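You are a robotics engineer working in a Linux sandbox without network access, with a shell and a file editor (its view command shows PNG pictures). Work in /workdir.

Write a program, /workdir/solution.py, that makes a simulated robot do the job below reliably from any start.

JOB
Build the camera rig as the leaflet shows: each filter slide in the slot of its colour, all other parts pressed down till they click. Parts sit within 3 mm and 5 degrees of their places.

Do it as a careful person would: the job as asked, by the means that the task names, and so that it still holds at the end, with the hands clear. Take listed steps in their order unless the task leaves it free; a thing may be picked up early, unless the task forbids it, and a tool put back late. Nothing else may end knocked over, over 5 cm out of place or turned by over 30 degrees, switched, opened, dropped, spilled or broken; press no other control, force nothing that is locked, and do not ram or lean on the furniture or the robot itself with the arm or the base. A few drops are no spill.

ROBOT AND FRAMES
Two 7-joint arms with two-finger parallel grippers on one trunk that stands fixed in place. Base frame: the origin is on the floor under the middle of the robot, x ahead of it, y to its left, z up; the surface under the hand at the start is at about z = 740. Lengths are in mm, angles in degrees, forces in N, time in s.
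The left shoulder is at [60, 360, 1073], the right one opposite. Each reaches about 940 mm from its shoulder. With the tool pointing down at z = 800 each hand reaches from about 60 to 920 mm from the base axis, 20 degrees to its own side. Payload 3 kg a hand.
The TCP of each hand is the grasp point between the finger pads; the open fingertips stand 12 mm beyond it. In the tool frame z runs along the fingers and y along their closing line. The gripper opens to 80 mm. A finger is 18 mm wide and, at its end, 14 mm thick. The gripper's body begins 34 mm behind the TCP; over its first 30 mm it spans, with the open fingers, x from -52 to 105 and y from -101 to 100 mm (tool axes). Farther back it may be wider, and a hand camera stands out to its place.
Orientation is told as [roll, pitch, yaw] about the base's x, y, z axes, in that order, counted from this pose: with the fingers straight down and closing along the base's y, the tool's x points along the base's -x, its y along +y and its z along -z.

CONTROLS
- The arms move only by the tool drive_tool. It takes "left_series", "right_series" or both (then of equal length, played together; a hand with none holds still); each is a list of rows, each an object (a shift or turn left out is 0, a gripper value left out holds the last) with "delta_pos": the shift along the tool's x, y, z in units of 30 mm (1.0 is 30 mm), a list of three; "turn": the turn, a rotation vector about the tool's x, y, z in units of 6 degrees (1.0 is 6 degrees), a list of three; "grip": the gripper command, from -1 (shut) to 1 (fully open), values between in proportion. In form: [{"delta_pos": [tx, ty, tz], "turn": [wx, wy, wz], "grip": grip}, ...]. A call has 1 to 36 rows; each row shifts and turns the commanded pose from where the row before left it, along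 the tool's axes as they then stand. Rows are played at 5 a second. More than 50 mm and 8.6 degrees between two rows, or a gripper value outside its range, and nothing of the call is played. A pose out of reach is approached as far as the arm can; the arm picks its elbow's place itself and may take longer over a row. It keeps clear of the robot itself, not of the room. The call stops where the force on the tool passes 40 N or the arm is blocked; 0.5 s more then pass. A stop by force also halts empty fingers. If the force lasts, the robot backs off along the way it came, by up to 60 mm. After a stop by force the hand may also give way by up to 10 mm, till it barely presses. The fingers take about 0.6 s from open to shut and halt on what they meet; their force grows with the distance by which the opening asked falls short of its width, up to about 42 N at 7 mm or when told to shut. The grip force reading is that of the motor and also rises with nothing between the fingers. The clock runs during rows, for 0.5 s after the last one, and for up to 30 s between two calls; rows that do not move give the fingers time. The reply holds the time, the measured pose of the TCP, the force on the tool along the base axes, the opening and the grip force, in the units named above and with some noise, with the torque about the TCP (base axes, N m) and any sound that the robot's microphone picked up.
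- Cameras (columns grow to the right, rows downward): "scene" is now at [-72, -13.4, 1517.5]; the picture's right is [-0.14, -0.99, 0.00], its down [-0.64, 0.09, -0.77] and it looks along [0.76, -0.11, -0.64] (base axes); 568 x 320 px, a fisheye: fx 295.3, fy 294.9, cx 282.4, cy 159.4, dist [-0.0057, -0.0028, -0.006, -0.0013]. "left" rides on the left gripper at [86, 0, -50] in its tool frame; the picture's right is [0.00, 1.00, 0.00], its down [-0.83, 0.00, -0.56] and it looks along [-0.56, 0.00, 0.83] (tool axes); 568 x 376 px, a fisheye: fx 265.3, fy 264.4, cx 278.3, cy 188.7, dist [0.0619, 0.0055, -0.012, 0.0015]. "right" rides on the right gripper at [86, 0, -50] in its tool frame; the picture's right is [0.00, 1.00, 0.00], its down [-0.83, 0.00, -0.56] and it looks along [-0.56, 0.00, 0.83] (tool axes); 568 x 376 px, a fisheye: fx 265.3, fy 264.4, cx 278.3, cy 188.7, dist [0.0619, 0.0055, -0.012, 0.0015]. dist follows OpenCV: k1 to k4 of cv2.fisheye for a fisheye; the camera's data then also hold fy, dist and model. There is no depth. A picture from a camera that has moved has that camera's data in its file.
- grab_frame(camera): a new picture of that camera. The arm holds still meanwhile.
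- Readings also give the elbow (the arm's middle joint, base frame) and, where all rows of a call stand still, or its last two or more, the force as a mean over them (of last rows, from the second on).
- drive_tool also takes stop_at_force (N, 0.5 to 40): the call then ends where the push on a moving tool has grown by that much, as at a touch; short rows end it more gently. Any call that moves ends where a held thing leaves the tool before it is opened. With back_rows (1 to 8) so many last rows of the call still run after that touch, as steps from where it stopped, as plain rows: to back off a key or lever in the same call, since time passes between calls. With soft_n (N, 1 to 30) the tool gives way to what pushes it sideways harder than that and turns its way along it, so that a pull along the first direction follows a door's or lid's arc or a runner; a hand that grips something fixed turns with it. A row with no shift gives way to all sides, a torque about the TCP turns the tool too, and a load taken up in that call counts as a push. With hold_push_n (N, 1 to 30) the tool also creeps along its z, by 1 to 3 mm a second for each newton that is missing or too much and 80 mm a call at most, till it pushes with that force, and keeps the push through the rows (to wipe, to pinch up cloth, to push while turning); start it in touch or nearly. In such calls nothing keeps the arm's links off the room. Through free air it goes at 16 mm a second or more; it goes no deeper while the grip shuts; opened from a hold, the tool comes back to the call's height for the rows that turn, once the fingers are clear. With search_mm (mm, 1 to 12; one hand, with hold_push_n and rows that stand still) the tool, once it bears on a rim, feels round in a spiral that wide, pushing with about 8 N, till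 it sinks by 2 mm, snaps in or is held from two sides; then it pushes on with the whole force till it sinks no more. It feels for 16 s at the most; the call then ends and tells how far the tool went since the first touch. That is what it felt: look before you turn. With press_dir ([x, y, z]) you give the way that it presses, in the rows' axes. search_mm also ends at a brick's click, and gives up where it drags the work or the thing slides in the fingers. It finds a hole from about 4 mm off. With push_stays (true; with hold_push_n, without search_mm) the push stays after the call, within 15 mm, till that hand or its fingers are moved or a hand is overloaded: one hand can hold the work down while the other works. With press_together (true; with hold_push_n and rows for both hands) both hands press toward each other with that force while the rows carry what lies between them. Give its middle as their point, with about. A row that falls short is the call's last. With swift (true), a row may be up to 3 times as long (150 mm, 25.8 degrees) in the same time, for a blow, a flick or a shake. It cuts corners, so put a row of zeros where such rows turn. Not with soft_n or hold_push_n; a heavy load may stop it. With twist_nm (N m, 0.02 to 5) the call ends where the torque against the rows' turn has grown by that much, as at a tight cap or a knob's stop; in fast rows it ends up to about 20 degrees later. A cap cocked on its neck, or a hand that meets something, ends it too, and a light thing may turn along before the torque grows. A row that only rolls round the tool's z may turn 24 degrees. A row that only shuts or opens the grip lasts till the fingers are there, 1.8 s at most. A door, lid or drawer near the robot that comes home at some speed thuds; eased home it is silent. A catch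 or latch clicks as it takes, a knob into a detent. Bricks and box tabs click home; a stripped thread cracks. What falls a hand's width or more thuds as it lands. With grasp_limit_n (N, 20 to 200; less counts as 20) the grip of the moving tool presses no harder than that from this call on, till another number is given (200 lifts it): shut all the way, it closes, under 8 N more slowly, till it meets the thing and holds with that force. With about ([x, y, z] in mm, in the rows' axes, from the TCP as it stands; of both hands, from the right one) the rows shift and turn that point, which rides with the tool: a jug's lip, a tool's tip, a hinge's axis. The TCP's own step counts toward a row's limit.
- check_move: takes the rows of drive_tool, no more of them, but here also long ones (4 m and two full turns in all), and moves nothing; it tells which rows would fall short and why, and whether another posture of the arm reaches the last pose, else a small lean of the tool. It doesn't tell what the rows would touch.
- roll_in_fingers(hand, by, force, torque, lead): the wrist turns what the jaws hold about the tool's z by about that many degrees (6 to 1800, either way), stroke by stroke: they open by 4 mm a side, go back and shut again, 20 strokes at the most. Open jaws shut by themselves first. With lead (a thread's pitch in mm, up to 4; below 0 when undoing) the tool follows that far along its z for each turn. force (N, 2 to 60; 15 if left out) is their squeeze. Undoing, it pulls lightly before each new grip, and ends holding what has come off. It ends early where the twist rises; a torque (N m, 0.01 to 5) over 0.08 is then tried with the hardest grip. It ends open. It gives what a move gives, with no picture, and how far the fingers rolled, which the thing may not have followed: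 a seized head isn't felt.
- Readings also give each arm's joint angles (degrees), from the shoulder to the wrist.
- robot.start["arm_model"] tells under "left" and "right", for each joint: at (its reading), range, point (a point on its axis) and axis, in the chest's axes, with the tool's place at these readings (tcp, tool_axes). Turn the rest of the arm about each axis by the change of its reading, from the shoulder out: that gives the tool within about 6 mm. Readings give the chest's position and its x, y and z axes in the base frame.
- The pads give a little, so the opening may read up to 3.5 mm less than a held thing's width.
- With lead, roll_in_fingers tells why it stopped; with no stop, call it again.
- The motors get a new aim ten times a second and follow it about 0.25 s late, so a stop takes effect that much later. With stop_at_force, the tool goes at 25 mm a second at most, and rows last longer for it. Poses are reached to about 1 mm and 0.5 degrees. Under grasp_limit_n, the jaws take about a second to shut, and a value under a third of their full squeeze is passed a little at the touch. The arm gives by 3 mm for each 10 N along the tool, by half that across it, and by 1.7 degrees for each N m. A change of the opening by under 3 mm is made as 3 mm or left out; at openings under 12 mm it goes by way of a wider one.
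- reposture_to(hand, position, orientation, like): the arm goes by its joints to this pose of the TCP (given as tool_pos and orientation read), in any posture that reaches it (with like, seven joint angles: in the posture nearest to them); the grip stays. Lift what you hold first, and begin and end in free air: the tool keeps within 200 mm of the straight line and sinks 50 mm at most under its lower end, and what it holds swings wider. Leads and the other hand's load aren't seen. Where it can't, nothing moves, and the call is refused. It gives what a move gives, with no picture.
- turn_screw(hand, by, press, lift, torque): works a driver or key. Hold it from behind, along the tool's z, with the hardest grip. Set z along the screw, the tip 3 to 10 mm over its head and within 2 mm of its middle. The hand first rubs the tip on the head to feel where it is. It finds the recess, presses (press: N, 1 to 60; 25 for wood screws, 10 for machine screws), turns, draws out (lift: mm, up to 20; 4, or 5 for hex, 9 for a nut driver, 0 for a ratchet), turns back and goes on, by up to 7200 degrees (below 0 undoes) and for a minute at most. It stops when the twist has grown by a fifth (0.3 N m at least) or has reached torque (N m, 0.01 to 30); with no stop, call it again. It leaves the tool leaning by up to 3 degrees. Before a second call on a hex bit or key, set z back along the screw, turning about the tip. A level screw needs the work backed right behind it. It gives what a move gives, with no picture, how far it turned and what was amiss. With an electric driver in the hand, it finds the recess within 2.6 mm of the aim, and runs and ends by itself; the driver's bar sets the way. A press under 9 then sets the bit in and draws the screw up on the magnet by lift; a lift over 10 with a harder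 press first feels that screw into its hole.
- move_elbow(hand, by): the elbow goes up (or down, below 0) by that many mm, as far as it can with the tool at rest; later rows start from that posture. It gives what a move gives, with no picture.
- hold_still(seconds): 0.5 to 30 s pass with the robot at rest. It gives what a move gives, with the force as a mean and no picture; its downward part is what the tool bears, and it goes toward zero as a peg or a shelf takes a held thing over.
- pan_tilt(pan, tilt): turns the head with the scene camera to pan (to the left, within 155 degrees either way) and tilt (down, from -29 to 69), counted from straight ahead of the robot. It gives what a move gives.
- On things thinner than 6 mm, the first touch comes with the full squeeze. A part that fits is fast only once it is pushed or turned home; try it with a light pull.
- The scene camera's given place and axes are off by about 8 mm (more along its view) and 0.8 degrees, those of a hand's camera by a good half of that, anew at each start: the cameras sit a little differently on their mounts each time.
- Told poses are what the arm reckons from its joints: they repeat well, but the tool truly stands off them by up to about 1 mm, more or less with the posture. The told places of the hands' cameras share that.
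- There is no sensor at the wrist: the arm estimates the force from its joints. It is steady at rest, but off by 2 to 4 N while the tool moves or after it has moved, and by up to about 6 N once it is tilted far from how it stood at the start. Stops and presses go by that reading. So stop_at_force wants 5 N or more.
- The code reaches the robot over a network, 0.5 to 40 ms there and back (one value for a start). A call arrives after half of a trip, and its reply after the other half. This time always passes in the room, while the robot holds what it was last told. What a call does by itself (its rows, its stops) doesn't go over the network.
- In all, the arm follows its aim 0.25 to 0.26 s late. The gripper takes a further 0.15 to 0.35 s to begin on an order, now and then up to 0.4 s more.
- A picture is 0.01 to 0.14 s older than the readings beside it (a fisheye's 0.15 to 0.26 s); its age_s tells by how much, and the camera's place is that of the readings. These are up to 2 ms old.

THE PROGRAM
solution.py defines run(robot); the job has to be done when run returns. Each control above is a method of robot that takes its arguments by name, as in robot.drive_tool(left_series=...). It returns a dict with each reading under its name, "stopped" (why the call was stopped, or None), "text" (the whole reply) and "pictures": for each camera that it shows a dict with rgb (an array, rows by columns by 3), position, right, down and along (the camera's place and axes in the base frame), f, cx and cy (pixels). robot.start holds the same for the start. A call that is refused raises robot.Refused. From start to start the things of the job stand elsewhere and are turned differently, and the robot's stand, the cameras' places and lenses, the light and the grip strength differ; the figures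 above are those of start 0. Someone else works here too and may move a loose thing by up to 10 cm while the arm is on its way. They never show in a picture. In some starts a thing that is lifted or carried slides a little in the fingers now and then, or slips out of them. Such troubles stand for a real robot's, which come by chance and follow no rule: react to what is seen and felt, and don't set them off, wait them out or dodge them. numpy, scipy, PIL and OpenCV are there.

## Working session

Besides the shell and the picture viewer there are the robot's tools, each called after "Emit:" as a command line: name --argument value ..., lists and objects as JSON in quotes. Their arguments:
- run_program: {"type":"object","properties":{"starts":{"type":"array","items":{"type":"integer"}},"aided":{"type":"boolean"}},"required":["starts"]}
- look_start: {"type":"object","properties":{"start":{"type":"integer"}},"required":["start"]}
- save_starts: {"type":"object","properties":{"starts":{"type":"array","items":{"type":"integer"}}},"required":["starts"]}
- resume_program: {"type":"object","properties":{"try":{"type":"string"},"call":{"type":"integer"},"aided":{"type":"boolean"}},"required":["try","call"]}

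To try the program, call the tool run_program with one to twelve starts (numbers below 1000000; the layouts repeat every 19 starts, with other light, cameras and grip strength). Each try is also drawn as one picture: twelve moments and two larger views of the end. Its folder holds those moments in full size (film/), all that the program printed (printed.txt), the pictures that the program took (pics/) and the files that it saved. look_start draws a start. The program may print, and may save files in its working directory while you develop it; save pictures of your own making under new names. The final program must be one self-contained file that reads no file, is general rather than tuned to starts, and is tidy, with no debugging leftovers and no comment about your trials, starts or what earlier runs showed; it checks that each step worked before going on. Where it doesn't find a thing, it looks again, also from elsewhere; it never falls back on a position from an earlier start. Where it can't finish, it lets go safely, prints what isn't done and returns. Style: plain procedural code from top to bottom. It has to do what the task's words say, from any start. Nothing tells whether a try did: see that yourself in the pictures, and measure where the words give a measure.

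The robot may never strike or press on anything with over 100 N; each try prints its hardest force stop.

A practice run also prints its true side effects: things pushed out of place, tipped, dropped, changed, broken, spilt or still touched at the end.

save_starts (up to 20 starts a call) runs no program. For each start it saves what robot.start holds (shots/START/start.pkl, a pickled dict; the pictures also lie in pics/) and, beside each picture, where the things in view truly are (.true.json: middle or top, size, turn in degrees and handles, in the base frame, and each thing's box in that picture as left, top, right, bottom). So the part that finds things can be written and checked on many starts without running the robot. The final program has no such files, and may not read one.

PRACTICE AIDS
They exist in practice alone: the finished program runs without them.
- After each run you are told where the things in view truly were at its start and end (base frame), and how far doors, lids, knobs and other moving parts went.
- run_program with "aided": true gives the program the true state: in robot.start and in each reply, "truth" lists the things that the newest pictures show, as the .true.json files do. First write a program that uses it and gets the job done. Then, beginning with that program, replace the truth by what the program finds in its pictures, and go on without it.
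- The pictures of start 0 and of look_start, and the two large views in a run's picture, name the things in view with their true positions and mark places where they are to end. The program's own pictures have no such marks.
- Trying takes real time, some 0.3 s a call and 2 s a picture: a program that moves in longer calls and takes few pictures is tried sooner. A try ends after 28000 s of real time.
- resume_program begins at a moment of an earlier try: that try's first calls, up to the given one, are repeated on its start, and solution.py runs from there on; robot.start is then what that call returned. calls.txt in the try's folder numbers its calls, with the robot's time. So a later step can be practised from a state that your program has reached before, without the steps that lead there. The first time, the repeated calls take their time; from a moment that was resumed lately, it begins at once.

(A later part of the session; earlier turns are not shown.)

```bash
cd /workdir; cat src/h_actions.py
```

```text
# ---------------------------------------------------------------- handling

AIMS = ((0, 0), (0, 0), (1.3, 0), (-1.3, 0), (0, 1.3), (0, -1.3), (1.5, 1.5), (-1.5, -1.5), (1.5, -1.5), (-1.5, 1.5))


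def holder_of(part):
    return next((hand for hand in HANDS if WORLD.held[hand] is part), None)


def place(thing, frame):
    """Notes a thing's pose and, if it is held, how it sits in the fingers."""
    thing.frame = frame
    if holder_of(thing):
        thing.grasp.tool = inverse(frame) @ tool_of(holder_of(thing))


def close_views(thing, frame):
    """Two views of a thing at a pose from near by, taken by the nearest empty hand."""
    point = carry(frame, thing.model.middle)
    hand = min(HANDS, key=lambda hand: (bool(WORLD.held[hand]), np.linalg.norm(point - SHOULDERS[hand])))
    park(OTHER[hand])
    return look_around(hand, point, 170 + thing.model.size, RANDOM.uniform(35, 55) * np.array([-1, 1]))


def locate(thing):
    """Looks closely at a resting thing and settles its pose; if it has gone, searches the table and the rig."""
    for doubt in DOUBTS:
        if thing.frame is not None:
            thing.last = thing.frame
        if thing.last is not None:
            point, views = carry(thing.last, thing.model.middle), close_views(thing, thing.last)
            thing.frame = None
            if find(thing, views, [point], doubt) or find(thing, views, blots(thing, views), doubt):
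                if thing is not WORLD.stand and not same_pose(thing, thing.frame, thing.last, 10, 10):
                    find_beside(thing, views)
                if np.linalg.norm(middle_of(thing) - point) < 60:
                    return
                continue
        find_missing(sweep(RANDOM.uniform(400, 480)), doubt)
        if thing.frame is None and thing.offered and find_on_rig(thing):
            return
    raise Setback(f"the {thing.name} is not to be seen")


def find_on_rig(part):
    """Looks for a loose part in or on its socket and, if it is there, notes its pose."""
    seat = seats_of(part)[0]
    views = close_views(part, seat)
    fits = [fit(part, raised(seat, height), views, leeway([3, 3, 5], [4, 4, 4]))
            for height in np.linspace(0, part.depth, 4) if views]
    frame, support = max(fits, key=lambda result: result[1], default=(None, 0))
    if support > 0.33:
        part.frame = frame
    return support > 0.33


def find_beside(part, views):
    """Looks anew for the loose things beside a part that has moved, as they may have moved with it."""
    ends = [middle_of(part), carry(part.last, part.model.middle)]
    beside = [thing for thing in WORLD.parts + [WORLD.holder] if thing is not part and thing.frame is not None
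              and np.linalg.norm(middle_of(thing) - ends, axis=1).min() < 130]
    for thing in beside:
        thing.last, thing.frame = thing.frame, None
    for thing in beside:
        if thing is WORLD.holder:
            find_holder(views)
        if thing.frame is None:
            find(thing, views, blots(thing, views) if thing.slide else [carry(thing.last, thing.model.middle)])
        if thing.frame is None and not (thing.slide and part.slide):
            thing.frame = thing.last


def track(thing, views, errors, pivot=None, swings=()):
    """Refines a thing's pose within some multiples of the errors, also from swung poses; tells if it was there."""
    fits = [(*fit(thing, thing.frame, views, errors * wide, pivot), 0.012 * wide) for wide in (1, 3)]
    if fits[0][1] < 0.4:
        fits += [(*fit(thing, nudge(thing.frame, np.r_[0, 0, 0, swing], pivot), views, errors * 3, pivot), 0.1)
                 for swing in swings]
    frame, support, _ = max(fits, key=lambda entry: entry[1] - entry[2])
    if support > 0.26:
        place(thing, frame)
    return support > 0.26


def measure(hand, views):
    """Finds how the part sits in the fingers, between which it may have slid or swung."""
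    part, tool = WORLD.held[hand], tool_of(hand)
    swings = np.outer((-40, -27, -14, 14, 27, 40), tool[:3, 1])
    if abs(width_of(hand) - part.grasp.width) > 8 or not any(
            track(part, views, leeway([slid, 0.8, slid], [0.6, 2, 0.6], tool[:3, :3]), tool[:3, 3], swings)
            for slid in (1.5, 4.5)):
        part.grasp.exact = False
        raise Setback(f"the {part.name} cannot be made out in the fingers")


def disfavour(part, tool):
    """Makes the grasps near one that has failed less attractive."""
    for grasp in grasps_of(part):
        grasp.cost += 1.5 * same_pose(part, grasp.tool, tool, 14, 10)


def close_in(part, hold, errors):
    """Comes along the fingers to a grasp, steering by pictures, and shuts the fingers on the part."""
    hand, grasp = hold.hand, hold.grasp
    for distance in (APPROACH, 40):
        drive(hand, backed(part.frame @ grasp.tool, distance), pause=2)
        if not track(part, [look(hand)], errors):
            drive(hand, backed(tool_of(hand), APPROACH - distance))
            raise Setback(f"the {part.name} is not where it was")
    for _ in range(2):
        drive(hand, part.frame @ grasp.tool, pace=5, stop_at_force=10)
        arrived = apart(tool_of(hand), part.frame @ grasp.tool)[0] < 3.5
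        if arrived:
            set_grip(hand, 0)
            break
    if not (arrived and max(grasp.width - 5, 0.5) < width_of(hand) < grasp.width + (3 if grasp.exact else 15)):
        part.misses += 1
        disfavour(part, grasp.tool)
        let_go(hand, hold.opening)
        raise Setback(f"the {hand} hand missed the {part.name}")
    part.grasp = altered(grasp, tool=inverse(part.frame) @ tool_of(hand), meant=grasp.tool, uses=0,
                         openings=[hold.opening])
    WORLD.held[hand], WORLD.held[OTHER[hand]], part.misses = part, None, 0


def let_go(hand, opening):
    """Opens the fingers and draws them back."""
    WORLD.held[hand] = None
    set_grip(hand, opening)
    drive(hand, backed(tool_of(hand), 25), pace=8)
    drive(hand, backed(tool_of(hand), APPROACH - 25), pause=2)


def come_to(hold):
    park(OTHER[hold.hand])
    travel(hold.hand, hold.joints[0])
    set_grip(hold.hand, hold.opening)


def pick_up(part, hold):
    hand = hold.hand
    come_to(hold)
    close_in(part, hold, leeway([2, 2, 0.7], [0.3, 0.3, 1.5]))
    on_rig = part.frame[2, 3] > WORLD.table + 30 and same_pose(part, part.frame, seats_of(part)[0], 90, 25)
    drive(hand, raised(tool_of(hand), 25), pace=6)
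    drive(hand, raised(tool_of(hand), max(35, on_rig * (lift_of(part) - 25))), pace=12, pause=2)
    measure(hand, [look(hand)])


def touch_down(hand, limit):
    """Lowers a hand in small steps till it feels a support, by the limit at most."""
    rest = shift(hand, -2 * Z)
    for _ in range(limit // 2):
        if (shift(hand, -2 * Z) - rest)[2] > 4:
            break


def put_down(part):
    """Lays a held part on the table."""
    hand = holder_of(part)
    hold = resting_place(part, hand)
    if not hold:
        raise Setback(f"there is no place to put the {part.name} down")
    park(OTHER[hand])
    travel(hand, hold.joints[2])
    above = 8 if part.grasp.exact else 36
    drive(hand, raised(hold.frame @ part.grasp.tool, above), pace=8, pause=1)
    touch_down(hand, above + 6)
    let_go(hand, hold.opening)


def draw_near(part, hold):
    """Draws a part over the table, in a pinch or under the shut fingertips."""
    hand, part.misses = hold.hand, 0
    come_to(hold)
    if hold.opening:
        close_in(part, hold, leeway([2, 2, 0.7], [0.3, 0.3, 1.5]))
        start = tool_of(hand)
        drive(hand, pose(hold.pull / 10 + 5 * Z) @ start, pace=3)
        drive(hand, pose(hold.pull + 5 * Z) @ start, pace=5, pause=1)
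        drive(hand, pose(hold.pull) @ start, pace=3)
        let_go(hand, hold.opening)
    else:
        tool = part.frame @ hold.grasp.tool
        drive(hand, raised(tool, 9), pace=8, pause=1)
        touch_down(hand, 14)
        drive(hand, pose(hold.pull) @ tool_of(hand), pace=5, hold_push_n=7, press_dir=(-Z @ tool[:3, :3]).tolist())
        drive(hand, raised(tool_of(hand), 60), pace=10)
        part.frame = pose(hold.pull) @ part.frame


def ways_to_fetch(part):
    """Holds with which to draw a part to a better place, unless it is easily taken up, and holds to take it up."""
    picks = picks_of(part, grasps_of(part), obstacles(part))
    stuck = not picks or part.misses > 1
    hauls = hauls_of(part) if stuck or picks[0].cost > 5.5 else []
    return [haul for haul in hauls if stuck or haul.gain > 0.7], picks


def fetch(part):
    """Takes up, or draws nearer, a part from whose place no way leads to the rig."""
    hauls, picks = ways_to_fetch(part)
    if hauls:
        draw_near(part, hauls[0])
    elif picks:
        pick_up(part, picks[0])
    else:
        raise Setback(f"no hand gets at the {part.name}")


def hand_over(part, plan):
    """Passes a part to the other hand."""
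    giver, taker, opening = plan.pick.hand, plan.next.hand, part.grasp.openings[0]
    park(taker)
    travel(giver, plan.meeting.give)
    drive(giver, plan.meeting.frame @ part.grasp.tool, pause=2)
    measure(giver, [look(giver)])
    if not same_pose(part, part.frame, plan.meeting.frame, 10, 8) or between_hands(plan.pick, plan.next) < 3:
        raise Setback(f"the {part.name} has shifted in the fingers")
    travel(taker, plan.meeting.take)
    set_grip(taker, plan.next.opening)
    close_in(part, plan.next, leeway([2, 2, 2], [1.5, 1.5, 1.5]))
    let_go(giver, opening)
    park(giver)
    measure(taker, [look(taker)])


def watch_from_side(part, setting):
    """Brings the free hand to where it sees the seat across the holding hand's line of sight."""
    hand, tool = OTHER[setting.hand], setting.frame @ part.grasp.tool
    point = carry(setting.frame, Z * (part.depth + 20))
    points = carry(raised(setting.frame, part.depth + 10), part.model.skin[::9])
    scene = others(part) + [(gripper_of(round(part.grasp.width), False), raised(tool, part.depth + 10))]

    def worth(candidate):
        eye = carry(candidate, LENS)
        shown = render(scene, eye, unit(points - eye))[0] > np.linalg.norm(points - eye, axis=1)
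        across = min(abs(unit(point - eye) @ tool[:3, 1]), 0.6)
        chance = RANDOM.uniform(1, 1.1 ** part.grasp.uses ** 2)
        return chance * shown.mean() * (0.5 + across) / np.linalg.norm(point - eye)

    tools = [aimed(point, distance, bearing, dip)
             for distance in (240, 300) for dip in (28, 42) for bearing in range(0, 360, 15)]
    return look_from(hand, sorted(tools, key=worth, reverse=True), arm_of(setting.hand, setting.joints))


def compare(part, views):
    """Measures the part and the rig in the same views; gives the seat that the part is nearest to."""
    stand, mounts = WORLD.stand, dict(WORLD.mounts)
    if not track(stand, views, leeway([1, 1, 0.5], [0.1, 0.1, 0.4])):
        WORLD.stand_moved = True
        raise Setback("the stand is not where it was")
    if holder_of(part):
        measure(holder_of(part), views)
    elif not track(part, views, leeway([1.5] * 3, [1] * 3)):
        raise Setback(f"the {part.name} is not on the rig")
    calibrate([stand, part], views, [leeway([0.7] * 3, [0.1] * 3)] * 2
              + [leeway([1, 1, 0.3], [0.1, 0.1, 0.4]), leeway([1.5] * 3, [1] * 3)], [(6, 2), (4, 1.3), (4, 1)])
    WORLD.mounts = mounts
    place(part, part.frame)
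    return min(seats_of(part), key=lambda seat: apart(seat, part.frame)[1])


def press(hand, part, home, slack):
    """Lowers a part into its socket in small steps and pushes it home; tells whether it went there.

    It pushes hard only when it is deep enough, give or take the slack, to be past the rim.
    """
    drive(hand, raised(home, part.depth + 5), pause=1)
    rest, clicks = shift(hand, -2 * Z), WORLD.clicks
    aim, load = tool_of(hand)[:3, 3], np.zeros(3)
    catch = slack + (4 if part.slide else max(part.depth - 5, 4))
    for _ in range(40):
        height, part.clicked = tool_of(hand)[2, 3] - home[2, 3], WORLD.clicks > clicks
        enough = 17 if part.clicked else 12 if height > catch else 6 if part.slide else 33
        if WORLD.state["stopped"] or load[2] > enough or height < -4:
            break
        step = load * [1, 1, 0] / 6 * (load[2] > 3) - Z * (5 if 8 < height < part.depth - 8 else 2)
        load, aim = shift(hand, step) - rest, aim + step
    if not WORLD.state["stopped"]:
        shift(hand, tool_of(hand)[:3, 3] - aim)
    if part.slide:
        return height < 10
    return part.clicked or (abs(height) < 4 and (shift(hand, 4 * Z) - rest)[2] < -9)


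def set_in(part, setting):
    """Takes a held part to the rig and presses it into its socket, trying round the aim if it meets the rim."""
    hand, seat = setting.hand, setting.frame
    park(OTHER[hand])
    part.offered = True
    travel(hand, setting.joints[2])
    drive(hand, raised(seat @ part.grasp.tool, lift_of(part)), pause=2)
    hands = HANDS if watch_from_side(part, setting) else [hand]
    try:
        seat = compare(part, [look(one) for one in hands])
        for attempt, offset in enumerate(AIMS):
            if not hold_at(hand, seat, part.grasp, obstacles(part), lift_of(part)):
                raise Setback(f"the {part.name} has shifted in the fingers")
            drive(hand, raised(seat @ part.grasp.tool, part.depth + 9), pace=8, pause=2)
            seat = compare(part, [look(one) for one in hands])
            if press(hand, part, seat @ pose([*offset, 0]) @ part.grasp.tool, min(0.7 * attempt, 2.5)):
                break
        else:
            raise Setback(f"the {part.name} did not go home")
    except Setback:
        tool = tool_of(hand)
        drive(hand, raised(tool, (seat @ part.grasp.tool - tool)[2, 3] + lift_of(part)), pace=8)
        raise
    let_go(hand, part.grasp.openings[0])
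    if not (sits(part, [look(one) for one in hands]) or sits(part, close_views(part, seat))):
        if not part.clicked:
            raise Setback(f"the {part.name} does not sit right")
        print(f"The {part.name} has clicked, but cannot be made out at its place.")
    WORLD.stand.model = model_of(WORLD.stand.model.solids + placed(part.model.solids, part.seat), 4)
    part.built, part.frame = True, None


def sits(part, views):
    """Whether these views show a part at its place on the rig."""
    try:
        distance, angle = apart(compare(part, views), part.frame, part.model.middle)
    except Setback:
        return False
    WORLD.stand_moved = False
    return distance < (5 if part.clicked else 3) and angle < 5
```

```bash
cd /workdir; cat src/d_arms.py src/i_run.py
```

```text
# ---------------------------------------------------------------- the arms

SHOULDERS = {"left": np.array([60, 360, 1073.0]), "right": np.array([60, -360, 1073.0])}
SIGNS = {"left": np.array([-1, 1, -1, 1, -1, 1, -1.0]), "right": np.ones(7)}
LOWEST = np.array([-164, -99, -164, 22, -164, -33, -209.0])
HIGHEST = np.array([164, 99, 164, 174, 164, 179, 119.0])
UPPER_ARM, FOREARM, WRIST = np.array([82.5, 0, 316]), np.array([-82.5, 0, 384]), np.array([-88, 0, 207.0])
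DOWNWARD = np.diag([-1.0, 1, -1])
LENS = np.array([86.0, 0, -50])

# Balls (x, y, z, radius) that cover the upper arm, the elbow, the forearm, the wrist and the hand.
BALLS = [np.array(balls, float) for balls in (
    [(0, 0, 130, 75), (20, 0, 230, 70)],
    [(0, -50, 0, 62), (0, 50, 0, 62), (-82, 0, 90, 65)],
    [(0, 0, -210, 62), (0, -45, -150, 58), (0, 45, -150, 58), (0, -70, -75, 48), (0, 70, -75, 48),
     (0, -75, 0, 55), (0, 0, 0, 58), (0, 75, 0, 55)],
    [(-88, 0, -30, 55), (-88, 0, 30, 52)],
    [(0, -65, -140, 42), (0, 65, -130, 42), (0, 0, -135, 50), (0, -72, -72, 48), (0, -24, -72, 44),
     (0, 24, -72, 44), (0, 72, -72, 48), (94, 0, -68, 30), (-40, 0, -65, 28), (55, 0, -88, 18),
     (0, -46, -12, 26), (0, 46, -12, 26), (0, -16, -10, 24), (0, 16, -10, 24)])]
RADII = np.vstack(BALLS)[:, 3]
ARM_BALLS = len(RADII) - len(BALLS[-1])


def about(axis, angles):
    """Rotation matrices about a unit axis by an array of angles in radians."""
    cross = np.cross(np.eye(3), axis)
    angles = np.asarray(angles)[..., None, None]
    return np.eye(3) + np.sin(angles) * cross + (1 - np.cos(angles)) * (cross @ cross)


def links(hand, joints):
    """Poses of the upper arm, the elbow, the forearm, the wrist and the tool."""
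    a = np.moveaxis(np.radians(joints * SIGNS[hand]), -1, 0)
    upper = pose(SHOULDERS[hand], about(Z, a[0]) @ about(Y, a[1]) @ about(Z, a[2]))
    elbow = upper @ pose(UPPER_ARM, about(Y, a[3]))
    forearm = elbow @ pose(FOREARM, about(Z, a[4]))
    wrist = forearm @ pose(rotation=about(Y, a[5]))
    return upper, elbow, forearm, wrist, wrist @ pose(WRIST, about(Z, a[6]))


def balls_of(hand, joints):
    return np.concatenate([carry(frame, balls[:, :3]) for frame, balls in zip(links(hand, joints), BALLS)], -2)


def arm_of(hand, joints=None):
    """Centre and radius of each ball of an arm, as it stands or in all the given postures."""
    centres = balls_of(hand, joints_of(hand) if joints is None else joints)
    return np.c_[centres.reshape(-1, 3), np.resize(RADII, centres.size // 3)]


def postures(hand, tool):
    """Joint angles that put the tool at a pose: all branches, for a sweep of the last joint."""
    last = np.radians(np.arange(LOWEST[6] + 8, HIGHEST[6] - 7, 3.0)) * SIGNS[hand][6]
    wrist = tool[:3, :3] @ about(Z, -last)
    reach = tool[:3, 3] - wrist @ WRIST - SHOULDERS[hand]
    cosine = (((reach ** 2).sum(1) - UPPER_ARM @ UPPER_ARM - FOREARM @ FOREARM)
              / (2 * np.linalg.norm(UPPER_ARM) * np.linalg.norm(FOREARM)))
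    found = []
    with np.errstate(invalid="ignore"):
        bend = np.arccos(cosine) + np.arctan2(*UPPER_ARM[::2]) - np.arctan2(*FOREARM[::2])
        inner, outer = about(Y, -bend) @ UPPER_ARM + FOREARM, np.einsum("nij,ni->nj", wrist, reach)
        for side in (1, -1):
            nod = side * np.arccos(inner[:, 2] / np.hypot(*outer.T[::2])) - np.arctan2(*outer.T[::2])
            nod = (nod + 2) % (2 * np.pi) - 2
            turned = np.einsum("nij,nj->ni", about(Y, nod), outer)
            twist = np.angle((inner[:, 0] + 1j * inner[:, 1]) * (turned[:, 0] - 1j * turned[:, 1]))
            upper = wrist @ about(Y, -nod) @ about(Z, -twist) @ about(Y, -bend)
            for lean in (1, -1):
                found.append(np.c_[np.arctan2(lean * upper[:, 1, 2], lean * upper[:, 0, 2]),
                                   lean * np.arccos(upper[:, 2, 2]),
                                   np.arctan2(lean * upper[:, 2, 1], -lean * upper[:, 2, 0]), bend, twist, nod, last])
    joints = np.degrees(np.vstack(found)) * SIGNS[hand]
    return joints[((joints > LOWEST + 7) & (joints < HIGHEST - 7)).all(1)]


def strain(hand, joints):
    """How awkward postures are: near a joint's end, or with the elbow low, far back or inward."""
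    ends = np.maximum(1 - np.minimum(joints - LOWEST, HIGHEST - joints) / 35, 0)
    elbow = links(hand, joints)[1][..., :3, 3] - SHOULDERS[hand]
    inward = -elbow[..., 1] * np.sign(SHOULDERS[hand][1])
    return (3 * (ends ** 2).sum(-1) + ((330 - elbow[..., 2]) / 250) ** 2 + (joints[..., 0] / 120) ** 2
            + (np.maximum(inward - 130, 0) / 100) ** 2 + (np.minimum(elbow[..., 0], 0) / 100) ** 2)


def tool_of(hand):
    rotation = Rotation.from_euler("xyz", WORLD.state[hand + "_orientation"], degrees=True)
    return pose(WORLD.state[hand + "_tool_pos"], rotation.as_matrix() @ DOWNWARD)


def joints_of(hand):
    return np.array(WORLD.state[hand + "_joint angles"], float)


def width_of(hand):
    return WORLD.state[hand + "_grip_width"]


def bearing_of(hand, point):
    """The direction in which a point lies from a shoulder."""
    return np.degrees(np.arctan2(*(point - SHOULDERS[hand])[1::-1]))


def lowered(model, frame):
    """A pose moved straight down till the model touches the table."""
    return raised(frame, WORLD.table - carry(frame, model.corners)[:, 2].min())


def others(*left_out):
    """Model and pose of each thing whose place is known."""
    return [(thing.model, thing.frame) for thing in WORLD.things
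            if thing.frame is not None and all(thing is not one for one in left_out)]


def skin_of(scene):
    return cKDTree(np.vstack([[-1000 * Z]] + [carry(frame, model.skin) for model, frame in scene]))


def obstacles(*left_out):
    """Points on the skin of those things."""
    return skin_of(others(*left_out))


def obstacles_in_turn(part):
    """The obstacles as they stand when this part's turn has come."""
    return skin_of(others(part, *part.earlier)
                   + [(one.model, WORLD.stand.frame @ one.seat) for one in part.earlier if not one.built])


def arm_room(centres, radii, things, other_arm=None):
    """Least distance of each set of balls from the things and from the other arm's balls."""
    room = things.query(centres, distance_upper_bound=200)[0]
    if other_arm is not None:
        room = np.minimum(room, (np.linalg.norm(centres[..., None, :] - other_arm[:, :3], axis=-1)
                                 - other_arm[:, 3]).min(-1))
    return (room - radii).min(-1)


def hand_room(tool, opening, things):
    """Least distance of the gripper from the things and the table."""
    gripper = gripper_of(round(opening))
    near = things.data[things.query_ball_point(carry(tool, -Z * 70), 190)]
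    return min(gap(gripper, carry(inverse(tool), near)).min(initial=50),
               carry(tool, gripper.corners)[:, 2].min() - WORLD.table + 1.2)


def stance(hand, track, things, other_arm=None):
    """Cost and postures of the easiest way to follow a short track of tool poses, or None."""
    chain, cost = [], 0
    for tool in track:
        joints = postures(hand, tool)
        if not len(joints):
            return None
        if chain:
            change = np.abs(chain[-1][:, None] - joints).max(2)
            joints, cost = joints[change.argmin(1)], cost + np.maximum(change.min(1) - 22, 0) / 6
        chain.append(joints)
    chain = np.stack(chain, 1)
    cost = cost + strain(hand, chain).max(1) + np.abs(chain[:, 0] - joints_of(hand)).max(1) / 250
    best = np.argsort(cost)[:12]
    centres = balls_of(hand, chain[best])[..., :ARM_BALLS, :]
    room = np.minimum(arm_room(centres, RADII[:ARM_BALLS], things, other_arm),
                      (centres[..., 2] - RADII[:ARM_BALLS]).min(-1) - WORLD.table).min(1)
    cost = np.where(room > 15, cost[best] + np.maximum(45 - room, 0) / 20, np.inf)
    return Record(cost=cost.min(), joints=chain[best[cost.argmin()]]) if cost.min() < 9 else None


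def free_way(hand, goal, first_trial):
    """Postures through which an arm and its load come to the goal posture clear of everything."""
    start, part = joints_of(hand), WORLD.held[hand]
    things, other_arm = obstacles(part), arm_of(OTHER[hand])
    load = np.zeros((0, 3))
    if part:
        skin = part.model.skin
        load = carry(inverse(part.grasp.tool), skin[np.unique(np.round(skin / 25), axis=0, return_index=True)[1]])
    radii = np.r_[RADII, np.full(len(load), 12)]

    def room(joints):
        """Room from things and from the table; and for a load, from where it would be lost if it fell."""
        loaded = carry(links(hand, joints)[-1], load)
        centres = np.concatenate([balls_of(hand, joints), loaded], -2)
        columns = [arm_room(centres, radii, things, other_arm), (centres[..., 2] - radii).min(-1) - WORLD.table - 70]
        if part:
            middle = loaded.mean(1)
            columns += [inland(middle) - 70, WORLD.table + 350 - middle[:, 2],
                        770 - np.linalg.norm(middle[:, :2] - SHOULDERS[hand][:2], axis=1)]
        return np.stack(columns, 1)

    at_start, at_goal = np.minimum(room(np.array([start, goal])) - 4, 35)
    share = np.linspace(0, 1, 49)[:, None]
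    needed = np.minimum(np.minimum(at_start + 80 * share, at_goal + 80 * (1 - share)), 35)
    for trial in range(first_trial, 400):
        detour = RANDOM.normal(size=7) * np.array([15, 15, 15, 20, 20, 20, 8]) * min(trial / 40, 2)
        knots = [0, 1] if trial == 0 else [0, 0.5, 1] if trial % 2 else [0, 0.17, 0.83, 1]
        way = np.array([start + (goal - start) * knot + detour * (0 < knot < 1) for knot in knots])
        way[1:-1] = np.clip(way[1:-1], LOWEST + 10, HIGHEST - 10)
        waived = np.array([0, 0, 0.3, 0.6, 0.6])[:needed.shape[1]] * max(trial - 80, 0)
        if (room(np.stack([np.interp(share[:, 0], knots, angles) for angles in way.T], 1)) >= needed - waived).all():
            return [joints for a, b in zip(way, way[1:])
                    for joints in np.linspace(a, b, int(np.abs(b - a).max() / 55) + 2)[1:]]
    raise NoWay(f"the {hand} arm finds no free way")


def call(method, **arguments):
    """One call to the robot; notes readings, clicks and where held parts are, and tells why it was stopped."""
    WORLD.state = getattr(WORLD.robot, method)(**arguments)
    WORLD.clicks += any(line.startswith("heard") and ("snap" in line or "click" in line)
                        for line in WORLD.state["text"].splitlines())
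    for hand, part in WORLD.held.items():
        if part and (width_of(hand) < 0.5 or "left the tool" in (WORLD.state["stopped"] or "")):
            WORLD.held[hand], part.last = None, lowered(part.model, part.frame)
            part.frame, part.fallen = None, True
            raise Setback(f"the {part.name} has left the fingers")
        if part:
            part.frame = tool_of(hand) @ inverse(part.grasp.tool)
    return WORLD.state["stopped"]


def travel(hand, goal):
    """Goes through free air to a posture; by a wider way if the robot refuses one."""
    for first_trial in (0, 20, 40, 60):
        if np.abs(goal - joints_of(hand)).max() < 4:
            return
        try:
            for joints in free_way(hand, goal, first_trial):
                tool = links(hand, joints)[-1]
                angles = Rotation.from_matrix(tool[:3, :3] @ DOWNWARD).as_euler("xyz", degrees=True)
                if call("reposture_to", hand=hand, position=tool[:3, 3].tolist(), orientation=angles.tolist(),
                        like=joints.tolist()):
                    raise Setback(f"the {hand} arm was stopped on its way")
            return
        except WORLD.robot.Refused:
            continue
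    raise NoWay(f"the {hand} arm is refused its way")


def drive(hand, target, pace=25, pause=0, **options):
    """Goes straight to a pose, by pace a row, and waits there for some rows; tells why it was stopped."""
    start = tool_of(hand)
    shift, twist = target[:3, 3] - start[:3, 3], turn_of(start[:3, :3].T @ target[:3, :3])
    count = min(int(max(np.linalg.norm(shift) / pace, np.linalg.norm(twist) / 5)) + 1, 30)
    rows = [{"delta_pos": (shift @ start[:3, :3] @ turn(twist * i / count) / count / 30).tolist(),
             "turn": (twist / count / 6).tolist()} for i in range(count)]
    return call("drive_tool", **{hand + "_series": rows + [{}] * pause}, **options)


def shift(hand, step):
    """Shifts the commanded pose a little and waits; gives the force on the tool."""
    row = {"delta_pos": (step @ tool_of(hand)[:3, :3] / 30).tolist()}
    call("drive_tool", **{hand + "_series": [row, {}, {}]})
    return np.array(WORLD.state[hand + "_contact_force"])


def set_grip(hand, opening):
    call("drive_tool", **{hand + "_series": [{"grip": float(opening / 40 - 1)}, {}, {}]})


def park(hand):
    """Takes an arm out of the way, high up on its own side."""
    tool = pose([430, SHOULDERS[hand][1] * 1.3, WORLD.table + 380], DOWNWARD)
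    if apart(tool_of(hand), tool)[0] > 30:
        joints = postures(hand, tool)
        travel(hand, joints[(strain(hand, joints) + np.abs(joints - joints_of(hand)).max(1) / 250).argmin()])


# ---------------------------------------------------------------- the job

def advance(part):
    """Takes the next step that brings a part nearer to its seat."""
    if WORLD.stand_moved:
        locate(WORLD.stand)
        WORLD.stand_moved = False
    hand = holder_of(part)
    if hand:
        part.grasp.uses += 1
        held = Record(hand=hand, grasp=part.grasp, opening=part.grasp.openings[0], cost=0)
        plan = part.grasp.exact and part.grasp.uses <= 3 and route(part, [held])
        if not plan:
            disfavour(part, part.grasp.meant)
            put_down(part)
        elif plan.meeting:
            hand_over(part, plan)
        else:
            set_in(part, plan.next)
    else:
        locate(part)
        plan = part.misses < 2 and route(part, picks_in_turn(part))
        if plan:
            pick_up(part, plan.pick)
        else:
            fetch(part)


def bring_near(part):
    """Takes the next step that brings a part to where a hand gets at it when its turn comes."""
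    if holder_of(part):
        put_down(part)
    else:
        locate(part)
        fetch(part)
    if not holder_of(part):
        locate(part)


def can_wait(part):
    """Whether a part may lie as it does: a hand gets at it when its turn comes, or none does now."""
    return not holder_of(part) and (part.frame is None or picks_in_turn(part) or not any(ways_to_fetch(part)))


def persist(step, part, done, tries):
    """Repeats a step till the part's state is as wanted; tells whether it came to that."""
    for _ in range(tries):
        if done(part):
            return True
        try:
            step(part)
        except Setback as setback:
            print(f"{setback}; trying again")
    return done(part)


def free_hands():
    for part in filter(None, list(WORLD.held.values())):
        persist(put_down, part, lambda part: not holder_of(part), 3)


def prepare(robot):
    WORLD.robot, WORLD.state, WORLD.table, WORLD.clicks, WORLD.stand_moved = robot, robot.start, 740.0, 0, False
    WORLD.held, WORLD.mounts = dict.fromkeys(HANDS), {hand: np.zeros(6) for hand in HANDS}
    WORLD.tones = dict.fromkeys(HANDS, 1.0)
    WORLD.stand, WORLD.leaflet, WORLD.holder, WORLD.parts = make_things()
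    WORLD.things = [WORLD.stand, WORLD.leaflet, WORLD.holder, *WORLD.parts]


def build():
    survey()
    for index, part in enumerate(WORLD.parts):
        for later in WORLD.parts[index + 1:]:
            persist(bring_near, later, can_wait, 5)
            free_hands()
        if not persist(advance, part, lambda part: part.built, 30):
            return


def run(robot):
    prepare(robot)
    try:
        build()
    except Setback as setback:
        print(setback)
    free_hands()
    for hand in HANDS:
        try:
            park(hand)
        except Setback as setback:
            print(setback)
    left = [part.name for part in WORLD.parts if not part.built]
    print("Not built in: " + ", ".join(left) if left else "The rig is built.")
```

```bash
cd /workdir; cat src/e_vision.py
```

```text
# ---------------------------------------------------------------- pictures

def project(view, points):
    """Pixels of points in a fisheye view."""
    local = (points - view.frame[:3, 3]) @ view.frame[:3, :3]
    side = np.hypot(local[..., 0], local[..., 1]) + 1e-9
    angle = np.arctan2(side, local[..., 2])
    bent = angle * np.polyval(view.bend, np.minimum(angle, 1.3) ** 2)
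    return local[..., :2] * (bent / side)[..., None] * view.focal + view.centre


def rays_of(view, pixels):
    flat = (pixels - view.centre) / view.focal
    angle = bent = np.linalg.norm(flat, axis=-1, keepdims=True) + 1e-9
    for _ in range(5):
        angle = bent / np.polyval(view.bend, angle ** 2)
    return np.concatenate([flat / bent * np.sin(angle), np.cos(angle)], -1) @ view.frame[:3, :3].T


def sample(image, pixels):
    """Values of an image at a two-dimensional array of pixels; zero outside it."""
    return cv2.remap(image, pixels.astype(np.float32), None, cv2.INTER_LINEAR)


def looks_of(colours):
    """How dark, orange, blue and green colours are; all about zero for the bare table."""
    level = colours.mean(-1, keepdims=True)
    hues = colours @ np.array([[0.71, -0.71, -0.41], [0, 0, 0.82], [-0.71, 0.71, -0.41]]) / (level + 0.15)
    return np.concatenate([np.clip((0.78 - level) / 0.42, 0, 1), np.clip((hues - 0.1) / 0.25, 0, 1.4)],
                          -1).astype(np.float32)


def lighting(rgb, valid):
    """The colour that the lit table has across a picture: a smooth fit to its bright pixels."""
    down, right = np.indices(valid.shape) / 250 - np.reshape(valid.shape, (2, 1, 1)) / 500
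    terms = np.dstack([np.ones(valid.shape), down, right, down ** 2, down * right, right ** 2])
    pixels, basis = rgb[valid][::11], terms[valid][::11]
    level = np.log(pixels.min(1) + 1)
    weights = np.r_[np.percentile(level, 82), np.zeros(5)]
    for _ in range(3):
        lit = np.abs(level - basis @ weights - 0.02) < 0.15
        weights = np.linalg.solve(basis[lit].T @ basis[lit] + np.diag([1e-3] + [40] * 5), basis[lit].T @ level[lit])
    return (np.exp(terms @ weights)[..., None] * np.median(pixels[lit] / np.exp(basis[lit] @ weights)[:, None], 0))


def robot_mask(view, hand, shape):
    """Pixels that show the grippers or the other arm."""
    rays = rays_of(view, np.indices((shape[1] // 4, shape[0] // 4)).T.reshape(-1, 2) * 4 + 1.5)
    eye = view.frame[:3, 3]
    grippers = [(gripper_of(round(width_of(one)), False), tool_of(one)) for one in HANDS]
    hidden = np.isfinite(render(grippers, eye, rays)[0])
    centres = balls_of(OTHER[hand], joints_of(OTHER[hand]))[:ARM_BALLS] - eye
    ahead = np.maximum(rays @ centres.T, 0)
    hidden |= ((centres ** 2).sum(1) - ahead ** 2 < RADII[:ARM_BALLS] ** 2).any(1)
    hidden = cv2.dilate(hidden.reshape(shape[0] // 4, -1).astype(np.uint8), np.ones((3, 3)))
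    return cv2.resize(hidden, shape[::-1], interpolation=cv2.INTER_NEAREST) > 0


def view_of(picture, hand):
    """A picture with its camera's pose, scaled so that the lit table is about 1 in each colour."""
    rgb = np.asarray(picture["rgb"], np.float32)
    axes = np.array([picture["right"], picture["down"], picture["along"]]).T
    view = Record(hand=hand, told=pose(carry(tool_of(hand), LENS), Rotation.from_matrix(axes).as_matrix()),
                  focal=np.array([picture["f"], picture["fy"]]), centre=np.array([picture["cx"], picture["cy"]]),
                  bend=np.r_[picture["dist"][::-1], 1])
    remount(view)
    rows, columns = np.indices(rgb.shape[:2])
    valid = np.hypot(columns - view.centre[0], rows - view.centre[1]) < 1.08 * view.focal[0]
    valid[:2] = valid[-2:] = valid[:, :2] = valid[:, -2:] = False
    valid &= ~robot_mask(view, hand, rgb.shape[:2])
    view.valid = valid.astype(np.float32)
    view.plain = cv2.GaussianBlur(np.float32(rgb / np.maximum(lighting(rgb, valid), 20)), (0, 0), 0.7)
    retone(view)
    return view


def retone(view):
    """Corrects a view's colours by its camera's tone."""
    view.smooth = view.plain ** WORLD.tones[view.hand]
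    view.looks = looks_of(view.smooth) * view.valid[..., None]


def remount(view):
    """Corrects a view's pose by how its camera sits on the hand."""
    offset = WORLD.mounts[view.hand]
    view.frame = view.told @ pose(offset[:3], turn(offset[3:]))


def look(hand):
    return view_of(WORLD.robot.grab_frame(camera=hand)["pictures"][hand], hand)


def render(scene, origin, rays):
    """Depth and colour along rays into a list of (model, pose); the table's colour where none is met."""
    depth, colour = np.full(len(rays), np.inf), np.ones((len(rays), 3))
    for model, frame in scene:
        hit, paint = cast(model, frame, origin, rays)
        nearer = hit < depth
        depth[nearer], colour[nearer] = hit[nearer], paint[nearer]
    return depth, colour


def visible_edges(model, frame, view, scene):
    """Points on the edges that the view should show, with the colour step across each."""
    eye, rotation = view.frame[:3, 3], frame[:3, :3]
    sight = unit(model.core - carry(inverse(frame), eye))
    facing = (model.sides * sight[:, None]).sum(2) < 0
    shown = facing & ~model.buried
    kept = np.flatnonzero(shown.any(1))
    first = shown[kept].argmax(1)
    near, far = model.sides[kept, first], model.sides[kept, 1 - first]
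    crease, outline = shown[kept].all(1), ~facing[kept].all(1)
    across = unit(np.cross(model.along[kept], sight[kept]))
    across *= np.sign((across * (far - near * (far * near).sum(1, keepdims=True))).sum(1, keepdims=True))
    points = carry(frame, model.core[kept] + model.radius[kept] * np.where(outline[:, None], across, unit(near + far)))
    across, owner = across @ rotation.T, model.owner[kept]
    distance = np.linalg.norm(points - eye, axis=1)
    rays = unit(points + 0.001 * distance[:, None] * across - eye)
    depth, beyond = cast(model, frame, eye, rays, owner)
    other_depth, other_colour = render(scene, eye, rays)
    beyond = np.where((other_depth <= depth)[:, None], other_colour, beyond)
    own = model.colours[model.first[owner]]
    inside = shade(own, near @ rotation[2])
    beyond = np.where(crease[:, None], shade(own, far @ rotation[2]), beyond)
    contrast = np.linalg.norm(beyond - inside, axis=1) / np.linalg.norm(beyond + inside, axis=1)
    pixels = project(view, points)
    tangent = project(view, points + model.along[kept] @ rotation.T) - pixels
    normal = unit(tangent[:, ::-1] * [1, -1])
    normal *= np.sign((normal * (project(view, points + across) - pixels)).sum(1, keepdims=True))
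    good = (np.minimum(depth, other_depth) > distance - 1.0) & (contrast > 0.11) & (points[:, 2] > WORLD.table - 3)
    if good.any():
        good &= sample(view.valid, pixels[None])[0] > 0.99
    weight = np.minimum(contrast / 0.45, 1) * np.minimum(np.linalg.norm(tangent, axis=1) / 1.2, 1)
    return Record(points=points[good], pixels=pixels[good], normal=normal[good],
                  step=unit(beyond - inside)[good], weight=weight[good], contrast=contrast[good])


def edge_peaks(view, edges, reach):
    """Along each edge's normal, how strongly and exactly where the picture steps as expected."""
    steps = np.arange(-reach - 2, reach + 3)
    profile = sample(view.smooth, edges.pixels[:, None] + steps[:, None] * edges.normal[:, None])
    level = np.linalg.norm(profile[:, 1:-1], axis=2)[:, 1:-1] + 0.25
    slope = ((profile[:, 2:] - profile[:, :-2]) * edges.step[:, None]).sum(2)
    before, here, after = slope[:, :-2], slope[:, 1:-1], slope[:, 2:]
    strength = np.clip(here / level / (0.45 * edges.contrast[:, None]) - 0.2, 0, 1) * (here >= before) * (here > after)
    fraction = 0.5 * (after - before) / np.maximum(2 * here - before - after, 1e-6)
    return strength, steps[2:-2] + np.clip(fraction, -0.5, 0.5)


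def edge_motion(view, edges, pivot):
    """Pixels that each edge moves along its normal for each mm and degree about the pivot."""
    shift = np.stack([((project(view, edges.points + 0.1 * axis) - edges.pixels) * edges.normal).sum(1) / 0.1
                      for axis in (X, Y, Z)], 1)
    return np.hstack([shift, np.radians(np.cross(edges.points - pivot, shift))])


def nearest_peak(strength, place, shift, width):
    """For each edge, the offset to its best peak near the shift and how well that one fits."""
    offset = place - shift[:, None]
    quality = strength / (1 + (offset / width) ** 2) ** 2
    best = quality.argmax(1)
    rows = np.arange(len(best))
    return offset[rows, best], quality[rows, best]


def edge_terms(model, frame, view, scene, pivot, reach):
    """For the edges in a view: peaks, motion with the thing, motion with the camera, and weights."""
    edges = visible_edges(model, frame, view, scene)
    if not len(edges.points):
        return [np.zeros((0, n)) for n in (2 * reach + 1, 2 * reach + 1, 6, 6)] + [np.zeros(0)]
    with_camera = -edge_motion(view, edges, view.frame[:3, 3]) @ np.kron(np.eye(2), view.frame[:3, :3])
    return [*edge_peaks(view, edges, reach), edge_motion(view, edges, pivot), with_camera, edges.weight]


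def leeway(shift, twist, axes=np.eye(3)):
    """Columns of the errors to be expected in a pose, along and about these axes."""
    return np.kron(np.eye(2), axes) * np.r_[shift, twist]


def best_step(strength, place, motion, weight, errors):
    """Among random steps within the leeway, the one that brings most edges near to peaks."""
    reach = strength.shape[1] // 2
    field = (strength[:, None] / (1 + ((np.arange(-reach, reach + 1)[:, None] - place[:, None]) / 2) ** 2)).max(2)
    field = np.pad(field * weight[:, None], ((0, 0), (1, 1)))
    best = np.zeros((1, 6))
    for scale in (1, 0.4, 0.15):
        trials = np.vstack([best, best[RANDOM.integers(len(best), size=600)] + scale * RANDOM.normal(size=(600, 6))])
        shifts = np.clip(np.rint(trials @ errors.T @ motion.T).astype(int) + reach + 1, 0, 2 * reach + 2)
        score = field[np.arange(len(field)), shifts].sum(1) - 0.3 * (trials ** 2).sum(1)
        best = trials[np.argsort(-score)[:6]]
    return errors @ best[0]


def fit(thing, frame, views, errors, pivot=None):
    """The pose near a given one that puts a thing's edges on those in the views, and the share found."""
    if not views:
        return frame, 0.0
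    scene, prior, total = others(thing), np.linalg.inv(errors @ errors.T), np.zeros(6)
    pivot = carry(frame, thing.model.middle) if pivot is None else pivot
    for reach, widths in ((18, (2.5, 2)), (6, (2, 1.5, 1.2)), (4, (1, 1))):
        terms = [edge_terms(thing.model, frame, view, scene, pivot + total[:3], reach) for view in views]
        strength, place, motion, _, weight = map(np.concatenate, zip(*terms))
        if weight.sum() < 12:
            return frame, 0.0
        step = best_step(strength, place, motion, weight, errors) if reach > 10 else np.zeros(6)
        for width in np.repeat(widths, 3):
            offset, quality = nearest_peak(strength, place, motion @ step, width)
            pull = motion.T * quality * weight * 0.5
            step += np.linalg.solve(pull @ motion + prior, pull @ offset - prior @ (total + step))
        frame, total = nudge(frame, step, pivot + total[:3]), total + step
    return frame, quality @ weight / weight.sum()


def calibrate(things, views, errors, stages):
    """Finds how the cameras sit on the hands together with the poses of things, each within its errors."""
    prior = block_diag(*[np.linalg.inv(one @ one.T) for one in errors])
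    total = np.zeros(len(prior))
    for reach, width in stages:
        normal, pulls = prior.copy(), -prior @ total
        for (index, thing), view in itertools.product(enumerate(things, 2), views):
            strength, place, motion, with_camera, weight = edge_terms(
                thing.model, thing.frame, view, others(thing), middle_of(thing), reach)
            shift = np.zeros(len(weight))
            if reach > 10 and weight.sum() > 30:
                shift = motion @ best_step(strength, place, motion, weight, leeway([6, 6, 6], [0.5, 0.5, 1]))
            offset, quality = nearest_peak(strength, place, shift, width)
            columns = np.r_[np.arange(6) + 6 * HANDS.index(view.hand), np.arange(6) + 6 * index]
            motion = np.c_[with_camera, motion]
            pull = motion.T * quality * weight * 0.2
            normal[np.ix_(columns, columns)] += pull @ motion
            pulls[columns] += pull @ (offset + shift)
        steps = np.linalg.solve(normal, pulls).reshape(-1, 6)
        total += steps.ravel()
        for hand, step in zip(HANDS, steps):
            WORLD.mounts[hand] = WORLD.mounts[hand] + step
        for thing, step in zip(things, steps[2:]):
            thing.frame = nudge(thing.frame, step, middle_of(thing))
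        for view in views:
            remount(view)
```

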